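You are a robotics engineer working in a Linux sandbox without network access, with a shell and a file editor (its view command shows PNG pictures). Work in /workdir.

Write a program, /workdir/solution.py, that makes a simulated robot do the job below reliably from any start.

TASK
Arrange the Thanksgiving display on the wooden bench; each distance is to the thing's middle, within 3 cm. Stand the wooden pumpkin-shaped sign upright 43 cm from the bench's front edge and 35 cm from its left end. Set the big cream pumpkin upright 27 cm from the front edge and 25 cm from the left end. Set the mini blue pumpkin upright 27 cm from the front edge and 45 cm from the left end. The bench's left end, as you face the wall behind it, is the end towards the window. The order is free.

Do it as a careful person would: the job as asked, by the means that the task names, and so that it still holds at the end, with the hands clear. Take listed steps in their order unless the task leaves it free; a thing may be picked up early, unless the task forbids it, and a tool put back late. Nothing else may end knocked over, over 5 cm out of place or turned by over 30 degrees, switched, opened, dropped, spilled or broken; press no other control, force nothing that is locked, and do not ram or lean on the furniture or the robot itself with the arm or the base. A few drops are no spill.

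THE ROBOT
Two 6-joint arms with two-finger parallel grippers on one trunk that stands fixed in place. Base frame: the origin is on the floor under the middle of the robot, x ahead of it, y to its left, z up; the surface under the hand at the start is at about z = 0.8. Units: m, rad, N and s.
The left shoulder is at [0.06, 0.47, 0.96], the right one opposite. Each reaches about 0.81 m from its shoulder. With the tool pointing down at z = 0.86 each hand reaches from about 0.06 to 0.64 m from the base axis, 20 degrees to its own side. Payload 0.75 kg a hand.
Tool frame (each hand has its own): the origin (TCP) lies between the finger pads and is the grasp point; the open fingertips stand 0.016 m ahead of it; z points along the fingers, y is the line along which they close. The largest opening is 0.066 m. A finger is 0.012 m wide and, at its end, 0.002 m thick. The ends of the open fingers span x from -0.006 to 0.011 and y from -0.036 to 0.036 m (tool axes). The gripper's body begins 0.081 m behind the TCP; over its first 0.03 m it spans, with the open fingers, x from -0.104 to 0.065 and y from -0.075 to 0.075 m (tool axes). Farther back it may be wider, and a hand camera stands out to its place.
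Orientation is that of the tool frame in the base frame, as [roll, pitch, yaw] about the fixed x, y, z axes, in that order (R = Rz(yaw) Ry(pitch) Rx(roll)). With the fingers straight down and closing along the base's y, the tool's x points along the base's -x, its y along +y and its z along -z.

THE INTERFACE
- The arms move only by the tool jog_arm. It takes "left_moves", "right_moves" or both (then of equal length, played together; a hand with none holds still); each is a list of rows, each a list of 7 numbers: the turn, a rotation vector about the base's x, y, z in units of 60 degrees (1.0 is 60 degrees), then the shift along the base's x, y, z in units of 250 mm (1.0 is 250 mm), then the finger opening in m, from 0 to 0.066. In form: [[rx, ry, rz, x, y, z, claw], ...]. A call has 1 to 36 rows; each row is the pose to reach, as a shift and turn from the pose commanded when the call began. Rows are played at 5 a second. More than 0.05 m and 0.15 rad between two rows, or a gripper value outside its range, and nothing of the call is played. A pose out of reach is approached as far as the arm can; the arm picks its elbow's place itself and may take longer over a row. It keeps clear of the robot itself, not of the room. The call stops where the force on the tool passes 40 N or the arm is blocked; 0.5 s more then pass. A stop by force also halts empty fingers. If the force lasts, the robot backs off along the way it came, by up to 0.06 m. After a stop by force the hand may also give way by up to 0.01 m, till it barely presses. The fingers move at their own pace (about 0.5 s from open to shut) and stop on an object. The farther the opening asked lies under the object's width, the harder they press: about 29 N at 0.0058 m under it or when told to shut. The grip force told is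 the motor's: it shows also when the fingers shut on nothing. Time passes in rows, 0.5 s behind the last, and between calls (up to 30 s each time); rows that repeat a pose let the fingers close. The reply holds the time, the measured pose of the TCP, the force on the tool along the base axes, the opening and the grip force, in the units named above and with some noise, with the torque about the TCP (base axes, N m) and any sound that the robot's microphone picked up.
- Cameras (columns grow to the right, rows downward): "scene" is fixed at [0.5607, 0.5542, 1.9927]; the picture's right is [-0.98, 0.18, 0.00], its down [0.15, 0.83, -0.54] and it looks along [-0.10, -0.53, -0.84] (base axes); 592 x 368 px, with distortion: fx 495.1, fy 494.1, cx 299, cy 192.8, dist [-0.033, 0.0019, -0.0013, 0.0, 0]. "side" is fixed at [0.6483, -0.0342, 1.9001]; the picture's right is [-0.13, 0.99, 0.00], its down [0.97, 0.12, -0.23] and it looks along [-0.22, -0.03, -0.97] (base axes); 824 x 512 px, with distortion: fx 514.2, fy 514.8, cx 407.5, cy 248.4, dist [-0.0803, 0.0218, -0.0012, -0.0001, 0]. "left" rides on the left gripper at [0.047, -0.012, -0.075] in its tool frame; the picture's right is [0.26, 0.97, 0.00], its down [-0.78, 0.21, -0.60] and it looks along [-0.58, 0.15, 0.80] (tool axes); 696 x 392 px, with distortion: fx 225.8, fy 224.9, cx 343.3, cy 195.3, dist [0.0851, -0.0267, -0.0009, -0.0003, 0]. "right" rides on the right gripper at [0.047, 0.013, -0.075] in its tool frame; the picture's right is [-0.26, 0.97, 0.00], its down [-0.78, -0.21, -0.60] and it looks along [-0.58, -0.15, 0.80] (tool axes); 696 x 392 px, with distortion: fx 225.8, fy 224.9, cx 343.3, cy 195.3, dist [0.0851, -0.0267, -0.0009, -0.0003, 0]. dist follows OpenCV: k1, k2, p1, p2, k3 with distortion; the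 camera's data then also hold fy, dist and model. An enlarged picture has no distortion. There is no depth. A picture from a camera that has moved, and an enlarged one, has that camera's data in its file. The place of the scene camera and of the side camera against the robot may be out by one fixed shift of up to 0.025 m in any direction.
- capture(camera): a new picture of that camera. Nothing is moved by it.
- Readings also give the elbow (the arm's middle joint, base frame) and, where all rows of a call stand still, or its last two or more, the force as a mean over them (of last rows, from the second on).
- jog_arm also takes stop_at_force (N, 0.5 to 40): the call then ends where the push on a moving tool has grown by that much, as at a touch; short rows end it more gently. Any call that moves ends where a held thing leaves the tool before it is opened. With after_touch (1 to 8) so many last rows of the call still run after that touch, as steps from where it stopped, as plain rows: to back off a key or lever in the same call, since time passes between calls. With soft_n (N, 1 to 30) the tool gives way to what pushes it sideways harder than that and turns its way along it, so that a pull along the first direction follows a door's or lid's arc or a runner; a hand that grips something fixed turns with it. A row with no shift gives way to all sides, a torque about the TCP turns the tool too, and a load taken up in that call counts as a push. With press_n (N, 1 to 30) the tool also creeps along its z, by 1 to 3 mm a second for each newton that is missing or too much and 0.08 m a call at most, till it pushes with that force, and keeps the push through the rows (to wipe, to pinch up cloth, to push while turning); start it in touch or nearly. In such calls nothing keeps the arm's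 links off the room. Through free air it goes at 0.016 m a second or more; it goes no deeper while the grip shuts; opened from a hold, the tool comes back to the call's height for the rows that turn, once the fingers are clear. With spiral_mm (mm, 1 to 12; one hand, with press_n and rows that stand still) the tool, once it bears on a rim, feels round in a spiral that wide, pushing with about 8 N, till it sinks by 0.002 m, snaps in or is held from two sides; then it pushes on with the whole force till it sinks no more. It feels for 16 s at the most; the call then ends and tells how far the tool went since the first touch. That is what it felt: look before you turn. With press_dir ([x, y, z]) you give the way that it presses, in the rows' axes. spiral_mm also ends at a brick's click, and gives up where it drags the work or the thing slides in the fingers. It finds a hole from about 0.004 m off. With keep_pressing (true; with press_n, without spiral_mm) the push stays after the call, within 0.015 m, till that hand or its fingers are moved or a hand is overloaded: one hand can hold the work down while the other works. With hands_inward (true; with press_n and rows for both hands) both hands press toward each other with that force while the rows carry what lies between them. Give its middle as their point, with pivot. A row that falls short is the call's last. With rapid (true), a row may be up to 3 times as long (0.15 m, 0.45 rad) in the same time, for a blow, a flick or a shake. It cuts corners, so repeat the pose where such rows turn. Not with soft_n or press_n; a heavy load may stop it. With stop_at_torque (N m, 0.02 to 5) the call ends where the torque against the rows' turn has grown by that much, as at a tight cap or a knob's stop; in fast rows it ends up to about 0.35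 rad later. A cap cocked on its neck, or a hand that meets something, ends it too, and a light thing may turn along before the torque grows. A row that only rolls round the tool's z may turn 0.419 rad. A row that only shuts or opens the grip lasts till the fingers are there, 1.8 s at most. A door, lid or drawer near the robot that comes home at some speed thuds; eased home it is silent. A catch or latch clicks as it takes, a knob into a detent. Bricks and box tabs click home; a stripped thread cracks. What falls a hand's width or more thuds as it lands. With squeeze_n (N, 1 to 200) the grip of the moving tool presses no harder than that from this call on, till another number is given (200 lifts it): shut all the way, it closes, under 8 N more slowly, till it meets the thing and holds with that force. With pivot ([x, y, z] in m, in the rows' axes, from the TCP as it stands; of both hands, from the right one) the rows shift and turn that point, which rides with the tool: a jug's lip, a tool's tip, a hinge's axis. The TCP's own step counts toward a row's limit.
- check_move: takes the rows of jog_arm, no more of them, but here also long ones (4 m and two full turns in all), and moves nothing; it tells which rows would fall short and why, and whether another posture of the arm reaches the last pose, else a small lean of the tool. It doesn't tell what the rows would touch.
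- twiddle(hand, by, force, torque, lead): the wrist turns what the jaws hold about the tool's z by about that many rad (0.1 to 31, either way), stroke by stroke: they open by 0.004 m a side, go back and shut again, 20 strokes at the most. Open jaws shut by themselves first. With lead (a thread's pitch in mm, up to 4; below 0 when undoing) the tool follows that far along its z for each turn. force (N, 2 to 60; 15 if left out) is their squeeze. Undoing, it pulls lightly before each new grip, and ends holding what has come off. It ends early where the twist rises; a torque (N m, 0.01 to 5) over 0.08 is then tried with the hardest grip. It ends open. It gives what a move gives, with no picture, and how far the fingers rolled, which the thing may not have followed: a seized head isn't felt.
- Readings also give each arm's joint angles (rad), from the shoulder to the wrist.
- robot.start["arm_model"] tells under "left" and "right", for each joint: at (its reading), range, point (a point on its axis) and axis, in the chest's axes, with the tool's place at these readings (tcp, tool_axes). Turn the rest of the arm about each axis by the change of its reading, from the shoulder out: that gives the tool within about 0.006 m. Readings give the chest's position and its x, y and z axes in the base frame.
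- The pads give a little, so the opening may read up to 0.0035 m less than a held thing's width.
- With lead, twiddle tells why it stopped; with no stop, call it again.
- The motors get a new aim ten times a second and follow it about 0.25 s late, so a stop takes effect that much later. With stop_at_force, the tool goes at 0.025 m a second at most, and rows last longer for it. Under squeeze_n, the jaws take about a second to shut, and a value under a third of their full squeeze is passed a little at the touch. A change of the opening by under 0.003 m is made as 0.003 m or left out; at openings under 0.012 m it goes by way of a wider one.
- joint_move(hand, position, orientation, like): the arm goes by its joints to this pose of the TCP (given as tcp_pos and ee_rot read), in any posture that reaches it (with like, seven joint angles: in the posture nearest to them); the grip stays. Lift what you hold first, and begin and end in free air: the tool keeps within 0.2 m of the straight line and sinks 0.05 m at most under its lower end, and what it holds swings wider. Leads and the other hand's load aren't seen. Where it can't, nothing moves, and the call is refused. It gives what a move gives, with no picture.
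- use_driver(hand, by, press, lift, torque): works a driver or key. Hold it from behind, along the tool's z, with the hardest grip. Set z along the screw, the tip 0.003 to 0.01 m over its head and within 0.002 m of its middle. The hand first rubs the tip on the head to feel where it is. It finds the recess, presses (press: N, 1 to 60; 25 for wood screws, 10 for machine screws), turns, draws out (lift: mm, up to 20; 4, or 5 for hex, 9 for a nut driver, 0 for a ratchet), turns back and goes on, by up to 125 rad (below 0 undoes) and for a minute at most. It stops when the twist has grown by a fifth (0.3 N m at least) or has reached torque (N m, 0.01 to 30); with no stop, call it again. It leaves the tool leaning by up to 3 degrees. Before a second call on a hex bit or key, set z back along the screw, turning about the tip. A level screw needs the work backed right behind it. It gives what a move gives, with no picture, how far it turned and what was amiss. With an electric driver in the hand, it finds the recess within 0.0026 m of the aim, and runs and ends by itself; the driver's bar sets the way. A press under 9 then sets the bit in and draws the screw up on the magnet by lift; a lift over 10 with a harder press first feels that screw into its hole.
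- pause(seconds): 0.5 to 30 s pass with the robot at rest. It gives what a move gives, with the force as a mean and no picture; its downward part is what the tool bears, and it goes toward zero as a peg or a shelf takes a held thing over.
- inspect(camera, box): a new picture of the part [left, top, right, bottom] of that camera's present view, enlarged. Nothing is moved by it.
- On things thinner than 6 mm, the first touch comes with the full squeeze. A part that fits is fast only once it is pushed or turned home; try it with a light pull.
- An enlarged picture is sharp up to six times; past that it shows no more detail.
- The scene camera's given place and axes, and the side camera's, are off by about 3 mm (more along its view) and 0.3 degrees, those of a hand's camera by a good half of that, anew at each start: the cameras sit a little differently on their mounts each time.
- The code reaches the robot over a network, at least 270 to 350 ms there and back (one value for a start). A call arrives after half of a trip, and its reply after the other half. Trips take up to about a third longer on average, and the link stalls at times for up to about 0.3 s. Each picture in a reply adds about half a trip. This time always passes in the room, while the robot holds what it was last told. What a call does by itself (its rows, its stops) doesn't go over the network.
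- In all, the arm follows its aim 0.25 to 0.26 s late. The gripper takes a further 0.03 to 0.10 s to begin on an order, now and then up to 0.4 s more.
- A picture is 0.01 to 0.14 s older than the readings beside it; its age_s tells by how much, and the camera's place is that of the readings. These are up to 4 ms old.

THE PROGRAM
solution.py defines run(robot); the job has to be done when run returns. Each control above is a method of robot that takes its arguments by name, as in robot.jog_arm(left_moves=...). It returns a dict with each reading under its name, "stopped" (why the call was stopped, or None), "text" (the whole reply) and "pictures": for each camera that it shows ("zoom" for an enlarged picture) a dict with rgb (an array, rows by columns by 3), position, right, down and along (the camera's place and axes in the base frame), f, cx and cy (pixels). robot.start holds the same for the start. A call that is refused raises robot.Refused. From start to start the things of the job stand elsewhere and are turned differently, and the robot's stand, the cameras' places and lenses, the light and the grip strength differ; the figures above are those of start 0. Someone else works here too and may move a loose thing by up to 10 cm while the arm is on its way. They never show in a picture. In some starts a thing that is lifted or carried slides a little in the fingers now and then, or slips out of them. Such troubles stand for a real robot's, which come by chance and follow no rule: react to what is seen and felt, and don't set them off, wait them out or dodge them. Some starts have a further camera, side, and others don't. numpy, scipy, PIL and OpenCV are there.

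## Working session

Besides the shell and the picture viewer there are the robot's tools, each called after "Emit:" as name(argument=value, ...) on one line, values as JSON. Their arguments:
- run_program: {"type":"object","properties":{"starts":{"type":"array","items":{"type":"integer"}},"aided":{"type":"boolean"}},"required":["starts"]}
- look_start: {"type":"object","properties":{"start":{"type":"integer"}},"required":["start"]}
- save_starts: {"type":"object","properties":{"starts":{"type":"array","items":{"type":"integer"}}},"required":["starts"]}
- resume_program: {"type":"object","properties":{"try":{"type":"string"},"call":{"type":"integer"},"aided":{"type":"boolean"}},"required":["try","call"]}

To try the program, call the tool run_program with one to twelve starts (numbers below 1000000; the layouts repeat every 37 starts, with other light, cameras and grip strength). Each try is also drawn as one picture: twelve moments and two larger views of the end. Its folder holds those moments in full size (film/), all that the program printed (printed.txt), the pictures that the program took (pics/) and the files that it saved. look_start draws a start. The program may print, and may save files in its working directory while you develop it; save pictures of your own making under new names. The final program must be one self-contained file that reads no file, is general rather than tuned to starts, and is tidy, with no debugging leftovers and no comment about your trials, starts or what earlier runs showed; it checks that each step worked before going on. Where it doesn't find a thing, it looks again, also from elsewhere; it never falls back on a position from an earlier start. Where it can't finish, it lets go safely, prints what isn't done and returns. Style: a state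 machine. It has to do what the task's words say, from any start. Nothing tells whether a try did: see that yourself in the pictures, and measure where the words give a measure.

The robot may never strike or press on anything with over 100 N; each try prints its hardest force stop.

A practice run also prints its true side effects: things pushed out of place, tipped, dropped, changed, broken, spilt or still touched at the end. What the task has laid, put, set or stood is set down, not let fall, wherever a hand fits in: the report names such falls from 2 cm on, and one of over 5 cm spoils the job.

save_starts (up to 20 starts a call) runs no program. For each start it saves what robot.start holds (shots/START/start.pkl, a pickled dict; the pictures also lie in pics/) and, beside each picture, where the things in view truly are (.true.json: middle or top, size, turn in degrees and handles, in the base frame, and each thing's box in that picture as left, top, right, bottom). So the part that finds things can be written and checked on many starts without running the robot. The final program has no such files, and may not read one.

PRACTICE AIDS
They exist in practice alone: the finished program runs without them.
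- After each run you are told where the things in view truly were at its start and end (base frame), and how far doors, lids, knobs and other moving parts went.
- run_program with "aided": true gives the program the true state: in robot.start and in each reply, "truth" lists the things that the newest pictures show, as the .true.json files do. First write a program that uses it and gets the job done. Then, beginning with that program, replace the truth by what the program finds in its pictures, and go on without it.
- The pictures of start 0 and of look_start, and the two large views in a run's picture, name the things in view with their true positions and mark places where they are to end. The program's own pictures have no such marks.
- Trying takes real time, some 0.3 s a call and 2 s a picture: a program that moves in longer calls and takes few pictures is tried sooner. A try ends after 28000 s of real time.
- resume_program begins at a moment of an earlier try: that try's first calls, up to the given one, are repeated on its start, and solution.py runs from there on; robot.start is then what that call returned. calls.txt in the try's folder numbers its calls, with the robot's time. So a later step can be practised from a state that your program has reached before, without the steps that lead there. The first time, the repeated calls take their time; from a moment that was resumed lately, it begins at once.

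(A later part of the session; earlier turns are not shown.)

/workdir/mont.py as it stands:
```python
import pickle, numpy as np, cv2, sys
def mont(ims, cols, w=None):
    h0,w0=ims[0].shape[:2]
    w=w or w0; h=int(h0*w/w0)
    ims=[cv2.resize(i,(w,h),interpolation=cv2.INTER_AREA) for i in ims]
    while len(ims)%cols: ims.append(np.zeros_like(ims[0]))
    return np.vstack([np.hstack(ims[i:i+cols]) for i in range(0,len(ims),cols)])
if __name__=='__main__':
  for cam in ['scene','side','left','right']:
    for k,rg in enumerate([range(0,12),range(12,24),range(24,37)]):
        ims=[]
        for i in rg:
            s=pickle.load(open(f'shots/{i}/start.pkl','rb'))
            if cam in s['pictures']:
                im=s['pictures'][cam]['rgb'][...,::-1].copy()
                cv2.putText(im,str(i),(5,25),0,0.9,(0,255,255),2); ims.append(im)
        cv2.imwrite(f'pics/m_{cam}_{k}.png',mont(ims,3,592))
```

```bash
cd /workdir; cat src/d1_view.py src/d2_sight.py
```

```text
# ---------------------------------------------------------------------------- pictures

class Unknown:
    """A pose that may be off by a shift (m) and by a turn (degrees) about a pivot."""

    def __init__(self, pose, shift, turn, pivot=None):
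        self.prior = pose
        self.pivot = pose.place if pivot is None else pivot
        self.sigma = np.r_[np.ones(3) * shift, np.ones(3) * np.radians(turn)] + 1e-7
        self.error = np.zeros(6)

    @staticmethod
    def standing(pose, turn=30):
        return Unknown(pose, [0.1, 0.1, 0], [0, 0, turn])

    def shared_with(self, pose, pivot):
        """Another pose that is off by the very same error."""
        twin = Unknown(pose, 0, 0, pivot)
        twin.sigma, twin.error = self.sigma, self.error
        return twin

    @property
    def pose(self):
        turn = turned(self.error[3:])
        return Pose(self.pivot + self.error[:3] + turn @ (self.prior.place - self.pivot), turn @ self.prior.axes)


def camera_pose(picture):
    axes = np.array([picture["right"], picture["down"], picture["along"]]).T
    return Pose(np.array(picture["position"]), Rotation.from_matrix(axes).as_matrix())


class View:
    """A picture, the uncertain pose of its camera, and what hides parts of it."""

    def __init__(self, picture, mount):
        self.mount = mount
        self.focal = np.array([picture["f"], picture.get("fy", picture["f"])])
        self.centre = np.array([picture["cx"], picture["cy"]])
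        self.distortion = np.array(picture.get("dist", np.zeros(5)))
        red, green, blue = cv2.split(np.log(cv2.GaussianBlur(picture["rgb"].astype(np.float32), (0, 0), 0.8) + 4))
        self.colour = np.dstack([red - green, green - blue, (red + green + blue) / 3])
        self.size = np.array(red.shape[::-1])
        self.free = np.ones(red.shape, np.uint8)
        self.channels = {}

    @property
    def camera(self):
        return self.mount.pose

    def pixels(self, local):
        """Projects points that are given in the camera's axes."""
        flat = local[..., :2] / np.maximum(local[..., 2:], 1e-3)
        k1, k2, p1, p2, _ = self.distortion
        square = np.minimum((flat ** 2).sum(-1, keepdims=True), 3.2)
        bent = flat * (1 + k1 * square + k2 * square ** 2 + 2 * flat.clip(-2, 2) @ [[p2], [p1]]) + square * [p2, p1]
        return (self.centre + self.focal * bent).clip(-9000, 9000)

    def project(self, points):
        return self.pixels(self.camera.inner(points))

    def scale(self, points):
        """Pixels for each metre at these points."""
        return self.focal[0] / np.maximum(self.camera.inner(points)[..., 2], 0.02)

    def sample(self, image, pixels):
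        flat = pixels.reshape(-1, pixels.shape[-2], 2).astype(np.float32)
        return cv2.remap(image, flat, None, cv2.INTER_LINEAR).reshape(pixels.shape[:-1] + image.shape[2:])

    def shows(self, pixels):
        return (self.sample(self.free, pixels) > 0) & ((pixels > 1) & (pixels < self.size - 2)).all(-1)

    def hide_arm(self, arm):
        centres, radii = arm.balls(arm.tool, arm.opening)
        upper = np.linspace(centres[-1], arm.shoulder, 8)
        centres, radii = np.vstack([centres, upper]), np.r_[radii, [0.04] * 8]
        for pixel, radius in zip(self.project(centres), (radii + 0.015) * self.scale(centres)):
            cv2.circle(self.free, tuple(int(p) for p in pixel), int(radius), 0, -1)

    def hide_fingers(self, arm):
        in_camera = self.mount.prior.inverse() @ arm.tool
        sections = [(0.016, -0.006, 0.009, 0.004), (-0.02, -0.012, 0.014, 0.02), (-0.045, -0.018, 0.024, 0.035),
                    (-0.064, -0.02, 0.026, 0.04)]
        for side in (-1, 1):
            corners = np.array([(x, side * (arm.opening / 2 + y), z) for z, low, high, thick in sections
                                for x in (low, high) for y in (-0.0005, thick)])
            edges = np.linspace(corners[:, None], corners[None], 8).reshape(-1, 3)
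            cv2.fillConvexPoly(self.free, cv2.convexHull(self.pixels(in_camera.outer(edges)).astype(np.int32)), 0)
        self.free = cv2.erode(self.free, np.ones((5, 5), np.uint8))

    def wood_colour(self):
        """The bench's colour in this camera, which all other colours are judged against."""
        pixels = self.project(grid(np.arange(0.24, 0.8, 0.01), np.arange(-0.7, 0.3, 0.01), [TOP]))
        return np.median(self.sample(self.colour, pixels)[self.shows(pixels)], axis=0)

    def develop(self, wood):
        red, green, light = cv2.split((self.colour - wood).astype(np.float32))
        yellow = green - red
        self.channels = {
            "blue": ramp(-red, 0.33, 0.45) * ramp(yellow, 0.02, 0.1),
            "cream": ramp(yellow, 0.04, 0.1) * ramp(-red, 0.05, 0.12) * ramp(red, -0.42, -0.34) * ramp(light, -0.7, -0.3),
            "twine": ramp(yellow, 0.08, 0.18) * ramp(red, -0.22, -0.12) * ramp(light, -1.6, -1.1),
            "wood": ramp(red, -0.26, -0.08) * ramp(light, -1.1, -0.45),
            "blue edge": -2 * red,
            "cream edge": 2 * (yellow - red) + 0.7 * light,
            "twine edge": 4 * yellow,
            "dark edge": -1.5 * light,
            "any edge": 2 * light,
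        }

    def blob_scores(self, channel, centres, radius):
        """How well a ball of that colour and size fits at each of the centres."""
        pixels, size = self.project(centres), radius * self.scale(centres)
        sums = cv2.integral(np.dstack([self.channels[channel] * self.free, self.free]).astype(np.float64))

        def boxed(half):
            x0, y0 = np.round(pixels - half[:, None]).clip(0, self.size).astype(int).T
            x1, y1 = np.round(pixels + half[:, None] + 1).clip(0, self.size).astype(int).T
            return (sums[y1, x1] - sums[y0, x1] - sums[y1, x0] + sums[y0, x0]).T

        core, middle, wide = boxed(0.75 * size), boxed(1.15 * size), boxed(1.7 * size)
        ring = wide - middle
        return core[0] / np.maximum(core[1], 0.4 * (1.5 * size) ** 2) - ring[0] / np.maximum(ring[1], size ** 2)


@dataclass
class Outline:
    """Points of a body's outline, each with the plane through the camera in which it was seen."""
    view: View
    body: Unknown
    points: np.ndarray  # in the body's axes
    planes: np.ndarray  # normals, in the camera's axes
    weights: np.ndarray  # 1 for a clear edge, 0 for none

    def errors(self):
        """Each point's distance from its plane, and the noise to be expected in it."""
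        local = self.view.camera.inner(self.body.pose.outer(self.points))
        return (local * self.planes).sum(-1), np.hypot(0.0008, 0.5 * local[:, 2] / self.view.focal[0])

    def support(self):
        errors, noise = self.errors()
        return self.weights / (1 + (errors / (2.5 * noise)) ** 2)


def contour(view, pose, cloud, count):
    """Points spread along the outline of a convex point set, with outward picture directions."""
    local = view.camera.inner(pose.outer(cloud))
    cloud, local = cloud[local[:, 2] > 0.02], local[local[:, 2] > 0.02]
    if len(cloud) < 8:
        return np.zeros((0, 3)), np.zeros((0, 2))
    flat = local[:, :2] / local[:, 2:]
    order = cv2.convexHull((1000 * flat).astype(np.float32), returnPoints=False)[:, 0]
    order = np.r_[order, order[0]]
    steps = np.diff(flat[order], axis=0)
    run = np.r_[0, np.cumsum(np.linalg.norm(steps, axis=1) * local[order[1:], 2])]
    where = np.interp((np.arange(count) + 0.5) / count * run[-1], run, np.arange(len(run)))
    edge, share = where.astype(int), (where % 1)[:, None]
    return (1 - share) * cloud[order[edge]] + share * cloud[order[edge + 1]], unit(steps[edge, ::-1] * [1, -1])


def flanks(view, pose, nodes, count):
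    """Points on both flanks of a bent tube, with outward picture directions."""
    where = np.linspace(0.3, len(nodes) - 1, count)
    chain = np.stack([np.interp(where, np.arange(len(nodes)), column) for column in nodes.T], -1)
    sight = unit(chain[:, :3] - pose.inner(view.camera.place))
    across = unit(np.cross(np.gradient(chain[:, :3], axis=0), sight))
    points = np.vstack([chain[:, :3] + side * chain[:, 3:] * across for side in (-1, 1)])
    centres = view.project(pose.outer(np.tile(chain[:, :3], (2, 1))))
    return points, unit(view.project(pose.outer(points)) - centres)


def unhidden(view, points, blockers, margin):
    """Which points have a free line of sight past the blockers, given as (distance function, pose)."""
    rays = unit(view.camera.place - points)
    along = np.minimum(np.arange(0.012, 0.34, 0.016), np.linalg.norm(view.camera.place - points, axis=1)[:, None])
    samples = points[:, None] + along[..., None] * rays[:, None]
    free = np.ones(len(points), bool)
    for distance, pose in blockers:
        free &= distance(pose.inner(samples)).min(-1) > margin
    return free


def find_edges(view, body, points, outward, channel, reach):
    """Searches across the outline, up to `reach` metres, for the step in the channel."""
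    local = view.camera.inner(body.pose.outer(points))
    pixels, scale = view.pixels(local), view.focal[0] / np.maximum(local[:, 2], 0.02)
    pace = np.maximum(0.75, reach * scale / 8)[:, None]
    along = np.linspace(-12, 12, 25) * pace
    spots = pixels[:, None] + along[..., None] * outward[:, None]
    values, shown = view.sample(view.channels[channel], spots), view.shows(spots)
    steps = (values[:, :-4] + values[:, 1:-3] - values[:, 3:-1] - values[:, 4:]) / 2
    steps = (np.abs(steps) if channel == "any edge" else steps) * (shown[:, :-4] & shown[:, 4:])
    nearness = np.exp(-0.5 * (along[:, 2:-2] / np.maximum(1.5, reach * scale)[:, None]) ** 2)
    best = np.argmax((np.minimum(steps, 1) + 0.1 * steps)[:, 1:-1] * nearness[:, 1:-1], axis=1) + 1
    before, peak, after = (steps[np.arange(len(best)), best + k] for k in (-1, 0, 1))
    offset = best - 10 + np.clip((after - before) / np.maximum(2 * (2 * peak - before - after), 1e-6), -1, 1)
    flat = local[:, :2] / local[:, 2:] + offset[:, None] * pace * outward / view.focal
    planes = unit(np.c_[outward, -(flat * outward).sum(-1)])
    seen = shown[:, 9:16].all(1) & (local[:, 2] > 0.02)
    return Outline(view, body, points[seen], planes[seen], ramp(peak, 0.12, 0.5)[seen])


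def adjust(outlines, unknowns):
    """Moves the unknown poses until the outlines fit their pictures, discounting stray points."""
    slots = {id(unknown.error): slice(6 * i, 6 * i + 6) for i, unknown in enumerate(unknowns)}
    sigma = np.concatenate([unknown.sigma for unknown in unknowns])
    for slack in (30, 8, 4, 2.5, 2.5):
        matrix = np.diag(sigma ** -2.0)
        pull = -matrix @ np.concatenate([unknown.error for unknown in unknowns])
        for outline in outlines:
            errors, noise = outline.errors()
            points = outline.body.pose.outer(outline.points)
            normals = outline.planes @ outline.view.camera.axes.T
            slopes = np.zeros((len(points), len(sigma)))
            for unknown, sign in ((outline.body, 1), (outline.view.mount, -1)):
                if id(unknown.error) in slots:
                    levers = points - unknown.pivot - unknown.error[:3]
                    slopes[:, slots[id(unknown.error)]] = sign * np.c_[normals, np.cross(levers, normals)]
            weights = 0.25 * outline.weights / (noise ** 2 + (errors / slack) ** 2)
            matrix += slopes.T @ (weights[:, None] * slopes)
            pull -= slopes.T @ (weights * errors)
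        step = sigma * np.linalg.solve(sigma[:, None] * matrix * sigma, sigma * pull)
        for unknown in unknowns:
            unknown.error += step[slots[id(unknown.error)]]


# --------------------------------------------------------------------- fitting outlines

WORK_AREA = grid(np.arange(0.16, 0.8, 0.004), np.arange(-0.72, 0.5, 0.004))


def trace(views, shape, body, reach, blockers=()):
    """The shape's outlines near where the body's pose puts them."""
    outlines = []
    for view in views:
        for points, outward, channel in shape.contours(view, body.pose):
            free = unhidden(view, body.pose.outer(points), blockers, 0.003)
            if free.any():
                outlines.append(find_edges(view, body, points[free], outward[free], channel, reach))
    return outlines


def support(outlines):
    """The share of the visible outline that lies on edges, lowered if little of it is visible."""
    shares = np.concatenate([outline.support() for outline in outlines] + [[]])
    return shares.sum() / (len(shares) + 12)


def fit(views, shape, body, blockers=(), mounts=(), reaches=(0.012, 0.006, 0.003)):
    """Draws the body, and the mounts if any, onto the edges in the views; returns the outlines."""
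    for reach in reaches:
        outlines = trace(views, shape, body, reach, blockers)
        adjust(outlines, [body, *mounts])
    return outlines


def marked_at(shape, mark, yaw):
    pose = Pose.standing(mark[0], mark[1], yaw)
    return pose.shifted(-pose.axes @ (shape.mark * [1, 1, 0]))


def headed(shape, pose, yaw):
    """The pose turned about the shape's mark."""
    return marked_at(shape, pose.outer(shape.mark[None])[0], yaw)


def agree(first, second, distance):
    return np.linalg.norm(first.place - second.place) < distance and abs(wrap(first.yaw - second.yaw)) < 0.5


def best_heading(views, shape, pose, headings, blockers=()):
    poses = [headed(shape, pose, yaw) for yaw in headings]
    return max(poses, key=lambda p: support(trace(views, shape, Unknown.standing(p), 0.003, blockers)))


def blobs(view, shape, count, area=WORK_AREA):
    """The likeliest places of the shape's mark, going by colour and size."""
    centres = np.c_[area, np.full(len(area), TOP + shape.mark[2])]
    scores = view.blob_scores(shape.colour, centres, shape.mark_radius)
    found = []
    while len(found) < count and scores.max() > 0.2:
        found.append(centres[np.argmax(scores)])
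        scores[np.linalg.norm(centres - found[-1], axis=1) < 2 * shape.mark_radius] = 0
    return found


def sight(views, thing, blockers=()):
    """The standing pose that the views bear out best, with its outlines; None if none convinces."""
    shape, best, highest = thing.shape, None, thing.shape.convincing
    marks = [mark for view in views for mark in blobs(view, shape, 2)]
    marks = [a for i, a in enumerate(marks) if all(np.linalg.norm(a - b) > 0.008 for b in marks[:i])]
    guesses = [] if thing.pose is None else [thing.pose]
    for mark in marks:
        guesses += shape.guesses(views, marked_at(shape, mark, guesses[0].yaw if guesses else 0.0), blockers)
    for guess in guesses:
        outlines = fit(views, shape, Unknown.standing(guess, shape.shows_heading * 30), blockers)
        score = support(outlines) + 0.03 * (guess is thing.pose)
        if score > highest:
            best, highest = outlines, score
    return best


class Edge:
    """One edge of the bench top, which runs from the front left corner."""

    def __init__(self, along, inward, length, lowest, highest):
        self.inward = np.array(inward)
        self.points = np.linspace(0.02, length, 80)[:, None] * along
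        self.offsets = np.arange(lowest, highest, 0.004)

    def contours(self, view, pose):
        """Nothing where the camera is outside the edge, as it then also sees the bench's side."""
        if pose.inner(view.camera.place) @ self.inward < 0:
            return []
        outside, inside = (view.project(pose.outer(self.points + k * self.inward)) for k in (-0.002, 0.002))
        run = unit(np.gradient(inside, axis=0))[:, ::-1] * [1, -1]
        return [(self.points, run * np.sign(((outside - inside) * run).sum(-1, keepdims=True)), "wood")]

    def sight(self, view):
        """Sweeps the edge across the picture for the step from wood to grey; returns its outlines."""
        offset, yaw = grid(self.offsets, np.radians(np.arange(-8, 9))).T
        across = np.abs(self.inward)
        places = np.array([0.2, 0.3, TOP]) * (1 - across) + offset[:, None] * across
        poses = Pose.standing(places[:, 0], places[:, 1], yaw)
        inside, outside = (view.project(poses.outer(self.points + k * self.inward)) for k in (0.008, -0.008))
        steps = view.sample(view.channels["wood"], inside) - view.sample(view.channels["wood"], outside)
        scores = (steps * view.shows(inside) * view.shows(outside)).sum(1)
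        if scores.max() < 8:
            return []
        outlines = fit([view], self, Unknown.standing(poses[np.argmax(scores)]))
        return outlines if support(outlines) > 0.3 else []


FRONT_EDGE = Edge((0, -1, 0), (1.0, 0, 0), 1.0, 0.05, 0.35)
LEFT_EDGE = Edge((1, 0, 0), (0, -1.0, 0), 0.8, 0.15, 0.7)
```

```bash
cd /workdir; cat src/d3_eyes.py src/e_plan.py
```

```text
# -------------------------------------------------------------------------------- eyes

ALL_ROUND = np.radians(np.arange(0, 360, 8))


class Eyes:
    """Keeps the poses of the bench and the things up to date, in the frame of the fixed cameras."""

    def __init__(self, link, arms, things):
        self.link, self.arms, self.things = link, arms, things
        pictures = link.reading["pictures"]
        self.mounts = {name: Unknown(camera_pose(pictures[name]), 0.012, 0.3)
                       for name in ("scene", "side") if name in pictures}
        self.wood = {}
        self.views = {}  # the latest view of each fixed camera
        self.bench = None

    def developed(self, camera, view):
        if camera not in self.wood:
            self.wood[camera] = view.wood_colour()
        view.develop(self.wood[camera])
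        return view

    def fixed_view(self, camera, picture):
        mount = self.mounts[camera]
        view = View(picture, mount.shared_with(camera_pose(picture), mount.pivot))
        for arm in self.arms:
            view.hide_arm(arm)
        return self.developed(camera, view)

    def fixed_views(self):
        self.views = {camera: self.fixed_view(camera, self.link.picture(camera)) for camera in self.mounts}
        return list(self.views.values())

    def enlarged_views(self, thing):
        middle, views = thing.pose.outer(thing.shape.middle[None]), []
        for camera, view in self.views.items():
            centre, half = view.project(middle), thing.shape.extent * view.scale(middle)
            if view.shows(centre).all():
                box = np.vstack([centre - half, centre + half]).clip(0, view.size)
                views.append(self.fixed_view(camera, self.link.enlargement(camera, box.ravel())))
        return views

    def hand_view(self, arm, hand=None):
        """A view from the hand, which is off by the given unknown or else by one of its own."""
        picture = self.link.picture(arm.side)
        hand = hand or Unknown(arm.tool, 0.012, 3)
        view = View(picture, hand.shared_with(camera_pose(picture), arm.tool.place))
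        view.hide_fingers(arm)
        return self.developed(arm.side, view)

    def blockers(self, thing):
        return [(other.shape.distance, other.pose) for other in self.things
                if other is not thing and other.pose is not None]

    def survey(self, hand_views):
        """Fits cameras, bench and things to each other; true if both edges were found."""
        views = self.fixed_views() + hand_views
        sightings = {edge: [edge.sight(view) for view in views] for edge in (FRONT_EDGE, LEFT_EDGE)}
        if not all(any(found) for found in sightings.values()):
            return False
        front, left = (next(filter(None, found))[0].body.pose for found in sightings.values())
        bodies = dict.fromkeys(sightings, Unknown.standing(Pose.standing(front.place[0], left.place[1], 0.0), 3))
        for thing in self.things:
            found = [outlines for outlines in (sight([view], thing) for view in views) if outlines]
            if found:
                pose = max(found, key=support)[0].body.pose
                sightings[thing.shape] = [outlines for outlines in found if agree(outlines[0].body.pose, pose, 0.08)]
                bodies[thing.shape] = Unknown.standing(pose, thing.shape.shows_heading * 30)
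        unknowns = list(dict.fromkeys([*bodies.values(), *(view.mount for view in views)]))
        adjust([replace(outline, body=bodies[shape]) for shape, found in sightings.items()
                for outlines in found for outline in outlines], unknowns)
        for reach in (0.006, 0.003):
            adjust([outline for shape, body in bodies.items() for outline in trace(views, shape, body, reach)], unknowns)
        self.bench = bodies[FRONT_EDGE].pose
        return True

    def look(self):
        """Finds the things with the fixed cameras; true if one is not where it was."""
        views, moved = self.fixed_views(), False
        for thing in self.things:
            outlines = sight(views, thing, self.blockers(thing))
            thing.seen = bool(outlines)
            if outlines:
                moved |= thing.pose is None or not agree(outlines[0].body.pose, thing.pose, 0.015)
                thing.pose = outlines[0].body.pose
        return moved

    def look_from(self, arm):
        """Looks with a hand's camera for the things that the fixed cameras miss."""
        view = self.hand_view(arm)
        known = [(edge.sight(view), self.bench) for edge in (FRONT_EDGE, LEFT_EDGE)]
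        known += [(sight([view], thing), thing.pose) for thing in self.things if thing.seen]
        adjust([replace(outline, body=Unknown(pose, 0, 0)) for outlines, pose in known for outline in outlines or []
                if abs(wrap(outline.body.pose.yaw - pose.yaw)) < 0.5], [view.mount])
        for thing in self.things:
            outlines = not thing.seen and sight([view], thing, self.blockers(thing))
            if outlines:
                thing.seen = True
                if thing.pose is None or not agree(outlines[0].body.pose, thing.pose, TOLERANCE):
                    thing.pose = outlines[0].body.pose

    def study(self, thing):
        """Finds which way the stem points, in enlarged pictures."""
        views = self.enlarged_views(thing) if thing.shape.by_stem else []
        shape, blockers = thing.shape, self.blockers(thing)
        if views:
            pose = thing.pose if shape.shows_heading else best_heading(views, shape, thing.pose, ALL_ROUND, blockers)
            guesses = pose, headed(shape, pose, pose.yaw + np.pi)
            outlines = max((fit(views, shape, Unknown.standing(guess), blockers) for guess in guesses), key=support)
            if support(outlines) > shape.convincing:
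                thing.pose = outlines[0].body.pose


class Guide:
    """Follows one thing from the hand's way in until it is let go.

    A hand truly lies a centimetre or two and some degrees from where it reads. That error
    is measured against the thing, and taken out of every pose that the arm is sent to.
    """

    def __init__(self, eyes, arm, thing, grip):
        self.eyes, self.arm, self.thing, self.shape = eyes, arm, thing, thing.shape
        self.grip = grip  # the tool's pose in the thing's axes
        self.hand = Unknown(arm.tool, 0.012, 3.5)
        self.body = Unknown(thing.pose, [0.003, 0.003, 0], [0, 0, 2 if self.shape.shows_heading else 0])
        self.views = []

    @property
    def tool(self):
        tool = self.arm.tool
        return self.hand.shared_with(tool, tool.place).pose

    def aim(self, pose):
        """What the arm must read for the hand to have its grip on the thing at this pose."""
        tool = pose @ self.grip
        return Pose(tool.place - self.hand.error[:3], turned(-self.hand.error[3:]) @ tool.axes)

    def pick_out(self, view):
        """Shifts the hand's error so that the thing falls on its picture; false if it is elsewhere."""
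        expected = self.body.pose.outer(self.shape.mark[None])[0]
        around = expected[:2] + grid(*[np.arange(-0.07, 0.07, 0.002)] * 2)
        marks = [mark for mark in blobs(view, self.shape, 2, around) if np.linalg.norm(mark - expected) < 0.05]
        fits = [fit([view], self.shape, Unknown(self.body.pose.shifted(mark - expected), 0.012, 0)) for mark in marks]
        best = max(fits, key=support, default=[])
        if support(best) < 0.25:
            return False
        self.hand.error[:3] -= best[0].body.pose.place - self.body.pose.place
        if self.shape.by_stem and not self.shape.shows_heading:
            self.body = Unknown(best_heading([view], self.shape, self.body.pose, ALL_ROUND), [0.003, 0.003, 0], [0, 0, 10])
        return True

    def look_ahead(self):
        """Measures the hand against the standing thing; false if that is not where it should be."""
        view = self.eyes.hand_view(self.arm, self.hand)
        if not self.views and not self.pick_out(view):
            return False
        self.views.append(view)
        outlines = fit(self.views, self.shape, self.body, mounts=[self.hand], reaches=(0.008, 0.004, 0.002, 0.002))
        return support([outline for outline in outlines if outline.view is view]) > 0.25

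    def look_at_load(self):
        """Measures the held thing in the fingers and over the bench; returns its pose."""
        tool, lean = self.tool, 3 if self.shape.shows_heading else 0.5
        body = Unknown(tool @ self.grip.inverse(), 0.004, lean, tool.place)
        if support(fit([self.eyes.hand_view(self.arm, self.hand)], self.shape, body)) > 0.25:
            self.grip = body.pose.inverse() @ tool
        body = Unknown(tool @ self.grip.inverse(), 0.006, lean, tool.place)
        if support(fit(self.eyes.fixed_views(), self.shape, body, self.eyes.blockers(self.thing))) > 0.3:
            self.hand.error += body.error
        return self.tool @ self.grip.inverse()


# ---------------------------------------------------------------------------- planning

STAND_OFF = 0.09  # the hand comes in along its fingers from this far


@dataclass
class Plan:
    """One arm takes a thing with one grip and carries it along a route."""
    thing: Thing
    arm: Arm
    grip: Pose
    route: Pose
    final: bool


def crowding(clearance, roomy):
    """Cost of passing close to something."""
    return np.where(clearance > 0.004, 4 * ramp(-clearance, -roomy, 0) ** 3, np.inf)


class Planner:
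    """Chooses the arm, the grip, the heading and the route that keep most room to spare."""
    RELAY_COST = 3.0

    def __init__(self, arms, bench, thing, things):
        self.arms, self.bench, self.thing, self.shape = arms, bench, thing, thing.shape
        self.others = [(t.shape, t.pose) for t in things if t is not thing and t.pose is not None]
        self.reserved = [(t.shape, t.at_goal(bench.yaw)) for t in things
                         if t is not thing and isinstance(t.shape, Pumpkin)]

    def thing_clearance(self, poses, obstacles):
        clearance = np.ones(poses.place.shape[:-1])
        for shape, pose in obstacles:
            mine = shape.distance(pose.inner(poses.outer(self.shape.skin)))
            theirs = self.shape.distance(poses.inverse().outer(pose.outer(shape.skin)))
            clearance = np.minimum(clearance, np.minimum(mine.min(-1), theirs.min(-1)))
        return clearance

    def hand_clearance(self, arm, tools):
        centres, radii = arm.balls(tools, self.shape.grips.wide)
        clearance = np.ones(tools.place.shape[:-1])
        for shape, pose in self.others:
            clearance = np.minimum(clearance, (shape.distance(pose.inner(centres)) - radii).min(-1))
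        return clearance

    def grip_costs(self, arm, poses):
        """The cost of going in to and out of every grip (columns) at every pose (rows)."""
        tools = poses[:, None] @ self.shape.grips.tools[None]
        costs = arm.strain(tools) + self.shape.grips.costs
        fine = np.isfinite(costs)
        tools = tools[fine]
        near = tools.backed(STAND_OFF)
        high = arm.above(near)
        way = [tools, tools.backed(STAND_OFF / 2), near]
        way += [near.shifted(k * (high.place - near.place)) for k in (0.33, 0.67, 1)]
        costs[fine] += 0.3 * np.max([arm.strain(pose) for pose in way], axis=0)
        costs[fine] += crowding(np.min([self.hand_clearance(arm, pose) for pose in way], axis=0), 0.05)
        return costs

    def route(self, arm, grip, end):
        """The best curve from where the thing stands to the end pose, and what it costs."""
        start = self.thing.pose
        share, angle, size = grid([0.1, 0.5, 0.9], np.radians(np.arange(0, 360, 45)), [0, 0.08, 0.16, 0.3]).T
        bends = start.place + share[:, None] * (end.place - start.place) + size[:, None] * aimed(angle, 0.0)[..., 0]

        def curve(bend, count):
            t = np.linspace(0, 1, count)[:, None]
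            place = (1 - t) ** 2 * start.place + 2 * t * (1 - t) * bend[..., None, :] + t ** 2 * end.place
            return Pose.standing(place[..., 0], place[..., 1], start.yaw + t[:, 0] * wrap(end.yaw - start.yaw))

        curves = curve(bends, 24)
        tools = curves @ grip
        clearance = np.minimum(self.thing_clearance(curves, self.others), self.hand_clearance(arm, tools))
        clearance += np.maximum(0.008 - clearance[:, :1], 0)
        depth = self.bench.inner(curves.place)[..., 0]
        costs = arm.strain(tools) + 3 * crowding(clearance, 0.06)
        costs += 100 * np.maximum(np.minimum(depth[:, :1], 0.12) - depth, 0)
        costs += 100 * np.maximum(depth - np.maximum(depth[:, :1], 0.46), 0)
        costs[np.abs(np.diff(arm.joints(tools), axis=1)).max((1, 2)) > 0.4] = np.inf
        costs = costs.mean(1) + 5 * np.linalg.norm(np.diff(curves.place, axis=1), axis=-1).sum(1)
        return curve(bends[np.argmin(costs)], 1000), costs.min()

    def plan(self):
        """The cheapest way to the goal, directly or by way of a stop; None if there is none."""
        start = self.thing.pose
        goals = self.thing.at_goal(start.yaw + np.radians(np.arange(-180, 180, 5)))
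        x, y, turn = grid([0.14, 0.22, 0.3, 0.38], [-0.15, -0.08, 0, 0.08, 0.15], np.radians([-50, -25, 0, 25, 50])).T
        stops = Pose.standing(self.bench.place[0] + x, y, start.yaw + turn)
        ends = Pose(np.vstack([goals.place, stops.place]), np.vstack([goals.axes, stops.axes]))
        final = np.arange(len(ends.place)) < len(goals.place)
        turns = 0.6 * wrap(ends.yaw[:, None] - np.r_[start.yaw, goals.yaw]) ** 2

        room = crowding(self.thing_clearance(ends, self.others), 0.05) * 2
        room[final] += 2 * crowding(self.thing_clearance(goals, self.reserved), 0.05)
        at_end = np.array([self.grip_costs(arm, ends) for arm in self.arms]) + room[:, None]
        at_start = np.array([self.grip_costs(arm, start[None]) for arm in self.arms])
        costs = at_start + at_end + turns[:, :1]
        for stop in np.flatnonzero(~final):
            onward = at_end[:, stop, None] + at_end[:, final] + turns[stop, 1:, None]
            costs[:, stop] += self.RELAY_COST + onward.min()

        best, lowest = None, np.inf
        for flat in np.argsort(costs, axis=None)[:200:4]:
            side, end, index = np.unravel_index(flat, costs.shape)
            if costs[side, end, index] + 0.5 >= lowest:
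                break
            grip = self.shape.grips.tools[index]
            route, cost = self.route(self.arms[side], grip, ends[end])
            if costs[side, end, index] + cost < lowest:
                best = Plan(self.thing, self.arms[side], grip, route, final[end])
                lowest = costs[side, end, index] + cost
        return best
```

```bash
cd /workdir; cat src/f_job.py dev/trace.py dev/lib.py dev/build.sh
```

```text
# ----------------------------------------------------------------------- state machine

class Job:
    """Each state does one step, checks it, and returns the next state."""
    GOOD_ENOUGH = 0.016  # a thing measured farther than this from its place is moved again
    LIFT = 0.014  # things are carried so low that a slip does no harm
    LEAN = np.radians(2.5)
    MAX_TRIES = 10
    # Places (x, y) with azimuth and pitch from which the left hand's camera overlooks the bench.
    LOOKOUTS = [((0.24, 0.2), -15, 90), ((0.36, 0.15), -25, 72), ((0.52, 0.12), -30, 60)]

    def __init__(self, robot):
        self.link = Link(robot)
        self.arms = [Arm(self.link, side) for side in ("left", "right")]
        self.things = [Thing(name, SHAPES[name]) for name in PLACES]
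        self.eyes = Eyes(self.link, self.arms, self.things)
        self.plan = self.guide = None

    def run(self):
        state = self.survey
        while state:
            state = state()

    def holding(self):
        low, high = self.plan.thing.shape.grips.held
        return low < self.plan.arm.opening < high

    def lookouts(self, arm):
        """Brings the hand to one lookout after the other."""
        arm.grip(OPEN, 0.4)
        for (x, y), azimuth, pitch in self.LOOKOUTS:
            place = np.array([x, y * arm.outward, CLEAR_HEIGHT + 0.02])
            if arm.swing(Pose.pointing(place, azimuth * arm.outward, pitch)):
                yield

    def survey(self):
        left, right = self.arms
        right.swing(right.rest)
        views = [self.eyes.hand_view(left) for _ in islice(self.lookouts(left), 2)]
        left.swing(left.rest)
        if not self.eyes.survey(views):
            return self.finish
        for thing in self.things:
            from_front, from_left = PLACES[thing.name]
            thing.goal = self.eyes.bench.outer(np.array([[from_front, -from_left, 0.0]]))[0]
        return self.inspect

    def inspect(self):
        self.eyes.look()
        return self.choose if all(thing.seen for thing in self.things) else self.search

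    def search(self):
        for arm in self.arms:
            if not all(thing.seen for thing in self.things):
                for _ in self.lookouts(arm):
                    self.eyes.look_from(arm)
                    if all(thing.seen for thing in self.things):
                        break
                arm.swing(arm.rest)
        return self.choose

    def choose(self):
        for thing in self.things:
            if thing.seen and thing.miss > self.GOOD_ENOUGH and thing.tries < self.MAX_TRIES:
                self.eyes.study(thing)
                self.plan = Planner(self.arms, self.eyes.bench, thing, self.things).plan()
                if self.plan:
                    thing.tries += 1
                    return self.approach
        return self.finish

    def approach(self):
        arm, thing = self.plan.arm, self.plan.thing
        near = (thing.pose @ self.plan.grip).backed(STAND_OFF)
        arm.grip(thing.shape.grips.wide, 0.4)
        if not arm.swing(arm.above(near)) or self.eyes.look():
            return self.park
        return self.align if arm.line(near, 0.1) and not self.eyes.look() else self.rise

    def align(self):
        arm, thing = self.plan.arm, self.plan.thing
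        guide = self.guide = Guide(self.eyes, arm, thing, self.plan.grip)
        if not guide.look_ahead():
            return self.rise
        if not agree(guide.body.pose, thing.pose, 0.03):
            thing.pose = guide.body.pose
            return self.rise
        for back in (0.05, 0.025):
            if not arm.line(guide.aim(guide.body.pose).backed(back), 0.06) or not guide.look_ahead():
                return self.withdraw
        return self.take if arm.settle(guide.aim(guide.body.pose), 0.04, 0.0025) else self.withdraw

    def take(self):
        arm, guide = self.plan.arm, self.guide
        if not guide.look_ahead():
            return self.withdraw
        if np.linalg.norm(guide.aim(guide.body.pose).place - arm.tool.place) > 0.003:
            arm.settle(guide.aim(guide.body.pose), 0.03, 0.0025)
        guide.grip = guide.body.pose.inverse() @ guide.tool
        arm.grip(self.plan.thing.shape.grips.tight, 1.2)
        return self.lift if self.holding() else self.release

    def steer(self, pose, within):
        """Brings the held thing upright to the pose, going by the cameras; false if it is lost."""
        arm, guide = self.plan.arm, self.guide
        for _ in range(3):
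            if not arm.line(guide.aim(pose), 0.04) or not self.holding():
                return False
            now = guide.look_at_load()
            if np.linalg.norm(now.place - pose.place) < within and now.tilt < self.LEAN:
                break
        return True

    def lift(self):
        arm = self.plan.arm
        if not arm.line(arm.tool.shifted((0.008 + self.plan.thing.shape.grips.sag) * UP), 0.03):
            return self.set_down
        self.guide.look_at_load()
        return self.carry if self.steer(self.guide.body.pose.shifted(self.LIFT * UP), 0.008) else self.set_down

    def carry(self):
        arm, guide, route = self.plan.arm, self.guide, self.plan.route.shifted(self.LIFT * UP)
        run = np.r_[0, np.cumsum(np.linalg.norm(np.diff(route.place, axis=0), axis=1) + 0.1 * np.abs(wrap(np.diff(route.yaw))))]
        legs = int(run[-1] / 0.08) + 1
        for leg in np.split(np.arange(len(run)), np.searchsorted(run, run[-1] * np.arange(1, legs) / legs)):
            if not arm.join(guide.aim(route[leg]), 0.06) or not self.holding():
                return self.set_down
            guide.look_at_load()
        self.steer(route[-1].shifted(-0.006 * UP), 0.005)
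        return self.set_down

    def set_down(self):
        arm, sag = self.plan.arm, self.plan.thing.shape.grips.sag
        if self.holding():
            tool, short = arm.tool, 0.0
            for _ in range(7):
                height = arm.tool.place[2] - 0.006
                arm.line(tool.shifted((height - tool.place[2]) * UP), 0.02)
                short += arm.tool.place[2] - height
                if short > sag + 0.005 and self.guide.look_at_load().place[2] < TOP + 0.007 or short > 0.02:
                    break
            arm.ease((short - sag) * UP)
        return self.release

    def release(self):
        arm, thing = self.plan.arm, self.plan.thing
        pose = self.guide.tool @ self.guide.grip.inverse()
        thing.pose = Pose.standing(pose.place[0], pose.place[1], pose.yaw)
        arm.grip(thing.shape.grips.wide, 1.6)
        return self.withdraw

    def withdraw(self):
        arm = self.plan.arm
        arm.line(arm.tool.backed(STAND_OFF).shifted(0.01 * UP), 0.06)
        return self.rise

    def rise(self):
        arm = self.plan.arm
        arm.line(arm.above(arm.tool), 0.12)
        return self.park

    def park(self):
        self.plan.arm.swing(self.plan.arm.rest)
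        return self.inspect

    def finish(self):
        for thing in self.things:
            print(thing.name, thing.seen and round(thing.miss, 3))


def run(robot):
    Job(robot).run()


# ---- development tracing
import pickle, time
np.set_printoptions(precision=3,suppress=True,linewidth=220)
KEY={'cream':90,'mini':30,'wooden':0}
def truth_pose(t):
    k=t['name'].split()[0]; yaw=np.radians(t['yaw']+KEY[k]); P=Pose.standing(t['centre'][0],t['centre'][1],yaw)
    return P.shifted(P.axes@[0,.013,0]) if k=='wooden' else P
class Spy:
    def __init__(s,robot):
        s.r=robot; s.start=robot.start; s.Refused=robot.Refused; s.T={}; s.log=[]; s.last=robot.start; s.tag=''; s.n=0; s.shown={}; s.note(robot.start); s.job=None
    def note(s,r):
        for t in r.get('truth') or []:
            k=t['name'].split()[0]
            if (k in KEY and t['centre'][0]<.87) or k=='decorating': s.T[k]=t
    def diff(s):
        o=''
        for k in KEY:
            if k in s.T:
                t=s.T[k]; v=np.r_[t['centre'],t['yaw']/1000,t['tilt']/1000]
                if k not in s.shown or np.abs(v-s.shown[k]).max()>.0015:
                    s.shown[k]=v; o+=f" [{k} {np.array(t['centre'])} y{t['yaw']:.0f} t{t['tilt']:.0f}]"
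        return o
    def jog_arm(s,**kw):
        r=s.r.jog_arm(**kw); s.n+=1; s.last=r; s.note(r); h=list(kw)[0][:-6]
        extra=[l for l in r['text'].split('\n') if l and not l.startswith(('left','right','chest','time'))]
        print(f"{s.n} {r['time_s']:.0f}s {s.tag} {h[0].upper()}",np.array(r[h+'_tcp_pos']),f"w{r[h+'_grip_width']*1e3:.1f} F{np.linalg.norm(r[h+'_wrist_force']):.0f} Fz{r[h+'_wrist_force'][2]:.0f}",r['stopped'] or '',extra or '',s.diff())
        return r
    def keep(s,r,cam,key):
        s.n+=1; s.note(r); d=s.diff()
        if d: print(f'{s.n}    pic {cam}',d)
        s.log.append(dict(n=s.n,tag=s.tag,cam=cam,zoom=key=='zoom',pic=r['pictures'][key],truth=dict(s.T),last={k:v for k,v in s.last.items() if k not in('pictures','truth')},
            thing=s.job.plan.thing.name if s.job and s.job.plan else None)); return r
    def capture(s,camera): return s.keep(s.r.capture(camera=camera),camera,camera)
    def inspect(s,camera,box): return s.keep(s.r.inspect(camera=camera,box=box),camera,'zoom')
def vs(spy,thing,pose):
    k=thing.name.split()[0]
    if k not in spy.T: return ''
    t=spy.T[k]; tp=truth_pose(t); dz=t['centre'][2]-{'cream':.856,'mini':.830,'wooden':.922}[k]
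    mid=pose.outer(thing.shape.middle[None])[0]-tp.outer(thing.shape.middle[None])[0]-dz*UP
    return f"est-true {np.round(mid*1e3).astype(int)} yaw {np.degrees(wrap(pose.yaw-tp.yaw)):.0f} z {(pose.place[2]-TOP)*1e3:.0f}/{dz*1e3:.0f} tilt {np.degrees(pose.tilt):.0f}/{t['tilt']:.0f}"
_support=support; SUP=[]
def support(o):
    SUP.append(_support(o)); return SUP[-1]
def hook(cls,name,after):
    f=getattr(cls,name)
    def g(self,*a,**k):
        r=f(self,*a,**k); after(self,r,*a); return r
    setattr(cls,name,g)
def err(g): return f"E {np.round(g.hand.error[:3]*1e3).astype(int)} {np.round(np.degrees(g.hand.error[3:]),1)}"
hook(Guide,'look_ahead',lambda g,r: print('     ahead',r,f'{SUP[-1]:.2f}',err(g),vs(g.eyes.link.robot,g.thing,g.body.pose),'off',np.round(g.arm.tool.inner(g.aim(g.body.pose).place)*1e3,1)))
hook(Guide,'look_at_load',lambda g,r: print('     load',f'{SUP[-2]:.2f} {SUP[-1]:.2f}',err(g),vs(g.eyes.link.robot,g.thing,r),'grip',np.round(g.grip.place*1e3).astype(int)))
def looked(e,r,*a):
    print('     look',r,' | '.join(f"{t.name[0]} {'' if t.seen else 'UNSEEN'} {vs(e.link.robot,t,t.pose)[9:].split(' z')[0] if t.pose else ''}" for t in e.things))
hook(Eyes,'look',looked); hook(Eyes,'look_from',looked)
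hook(Eyes,'study',lambda e,r,t: print('     study',t.name,f'{SUP[-1]:.2f}',vs(e.link.robot,t,t.pose)))
hook(Eyes,'survey',lambda e,r,*a: print('     survey',r,r and (e.bench.place[:2],round(np.degrees(e.bench.yaw),1)),e.link.robot.T.get('decorating',{}).get('centre',[0,0])[1]+1.01))
def run(robot):
    spy=Spy(robot)
    if NO_SIDE: spy.start={**spy.start,'pictures':{k:v for k,v in spy.start['pictures'].items() if k!='side'}}
    job=Job(spy); spy.job=job
    state=job.survey
    try:
        while state:
            spy.tag=state.__name__; t0=time.process_time()
            if spy.tag=='approach':
                p=job.plan; tools=p.route@p.grip; az=np.degrees(np.arctan2(tools.axes[:,1,1],tools.axes[:,0,1]))-90
                print(f'PLAN {p.thing.name} {p.arm.side} final={p.final} pitch {np.degrees(np.arcsin(-tools.axes[0,2,2])):.0f} az {az[0]:.0f}>{az[-1]:.0f} rel {np.degrees(wrap(np.radians(az[0])-p.route[0].yaw)):.0f} D {np.linalg.norm(p.arm.wrist(tools),axis=1).max():.3f} to',p.route[-1].place[:2],f'yaw {np.degrees(p.route[-1].yaw):.0f}')
            state=state()
    finally:
        print('\n'*60+' '*3000+'END')
        if SAVE_LOG: pickle.dump(spy.log,open('log.pkl','wb'))
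SAVE_LOG=True
NO_SIDE=False
import sys,time,pickle,glob,numpy as np,cv2
sys.path.insert(0,'/workdir'); sys.path.insert(0,'/workdir/dev')
import geo
from mont import mont
for f in sorted(glob.glob('/workdir/src/[a-f]*.py')): exec(compile(open(f).read(),f,'exec'))
np.set_printoptions(precision=1,suppress=True,linewidth=220)
KEY={'cream':90,'mini':30,'wooden':0}
NAME={n.split()[0]:n for n in PLACES}
def truth_pose(t):
    k=t['name'].split()[0]; yaw=np.radians(t['yaw']+KEY[k]); P=Pose.standing(t['centre'][0],t['centre'][1],yaw)
    return P.shifted(P.axes@[0,.013,0]) if k=='wooden' else P
def load(i):
    import json
    s=pickle.load(open(f'/workdir/shots/{i}/start.pkl','rb')); T={}
    for c in s['pictures']:
        for t in json.load(open(f'/workdir/shots/{i}/pics/000_{c}.true.json'))['things']:
            if t['centre'][0]<.87: T[t['name'].split()[0]]=t
    return s,T
class Still:
    def __init__(s,r): s.start=r
def mkview(pic,cam,reading,wood=None):
    link=Link(Still(reading)); arms={h:Arm(link,h) for h in ('left','right')}
    if cam in arms:
        v=View(pic,Unknown(camera_pose(pic),.008,3,arms[cam].tool.place)); v.hide_fingers(arms[cam])
    else:
        v=View(pic,Unknown(camera_pose(pic),.012,.3))
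        for a in arms.values(): v.hide_arm(a)
    v.wood=v.wood_colour() if wood is None else wood; v.develop(v.wood); v.rgb=pic['rgb']; return v
def draw(v,outlines,centre=None,rad=None,size=300,text='',gain=1.5):
    im=np.clip(v.rgb[...,::-1]*float(gain),0,255).astype(np.uint8); im[v.free==0]=im[v.free==0]//2+np.uint8([40,0,40])
    if centre is None: k=size/im.shape[1]; o=np.zeros(2); sz=(size,int(im.shape[0]*k))
    else:
        c=v.project(centre[None])[0]; r=rad*v.scale(centre[None])[0]; k=size/(2*r); o=c-r; sz=(size,size)
    im=cv2.warpAffine(im,np.array([[k,0,-k*o[0]],[0,k,-k*o[1]]]),sz,flags=cv2.INTER_CUBIC)
    for ol in outlines:
        if ol.view is not v: continue
        for p,s in zip((v.project(ol.body.pose.outer(ol.points))-o)*k,ol.support()):
            cv2.circle(im,(int(p[0]*4),int(p[1]*4)),5,(0,int(255*s),int(255*(1-s))),-1,cv2.LINE_AA,2)
    cv2.putText(im,text,(3,14),0,.45,(0,255,255),1,cv2.LINE_AA); return im
STARTS=list(range(40))+list(range(1000,1010))+list(range(501010,501015))+list(range(901015,901020))
#!/bin/bash
# usage: build.sh oracle|trace|final
cd /workdir
case $1 in
 oracle) cat src/a_head.py src/b_shapes.py src/c_arm.py dev/oracle.py src/e_plan.py src/f_job.py dev/trace.py > solution.py;;
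 trace) cat src/[a-f]*.py dev/trace.py > solution.py;;
 final) cat src/[a-f]*.py > solution.py;;
esac
python3 -m py_compile solution.py && wc -l solution.py
```

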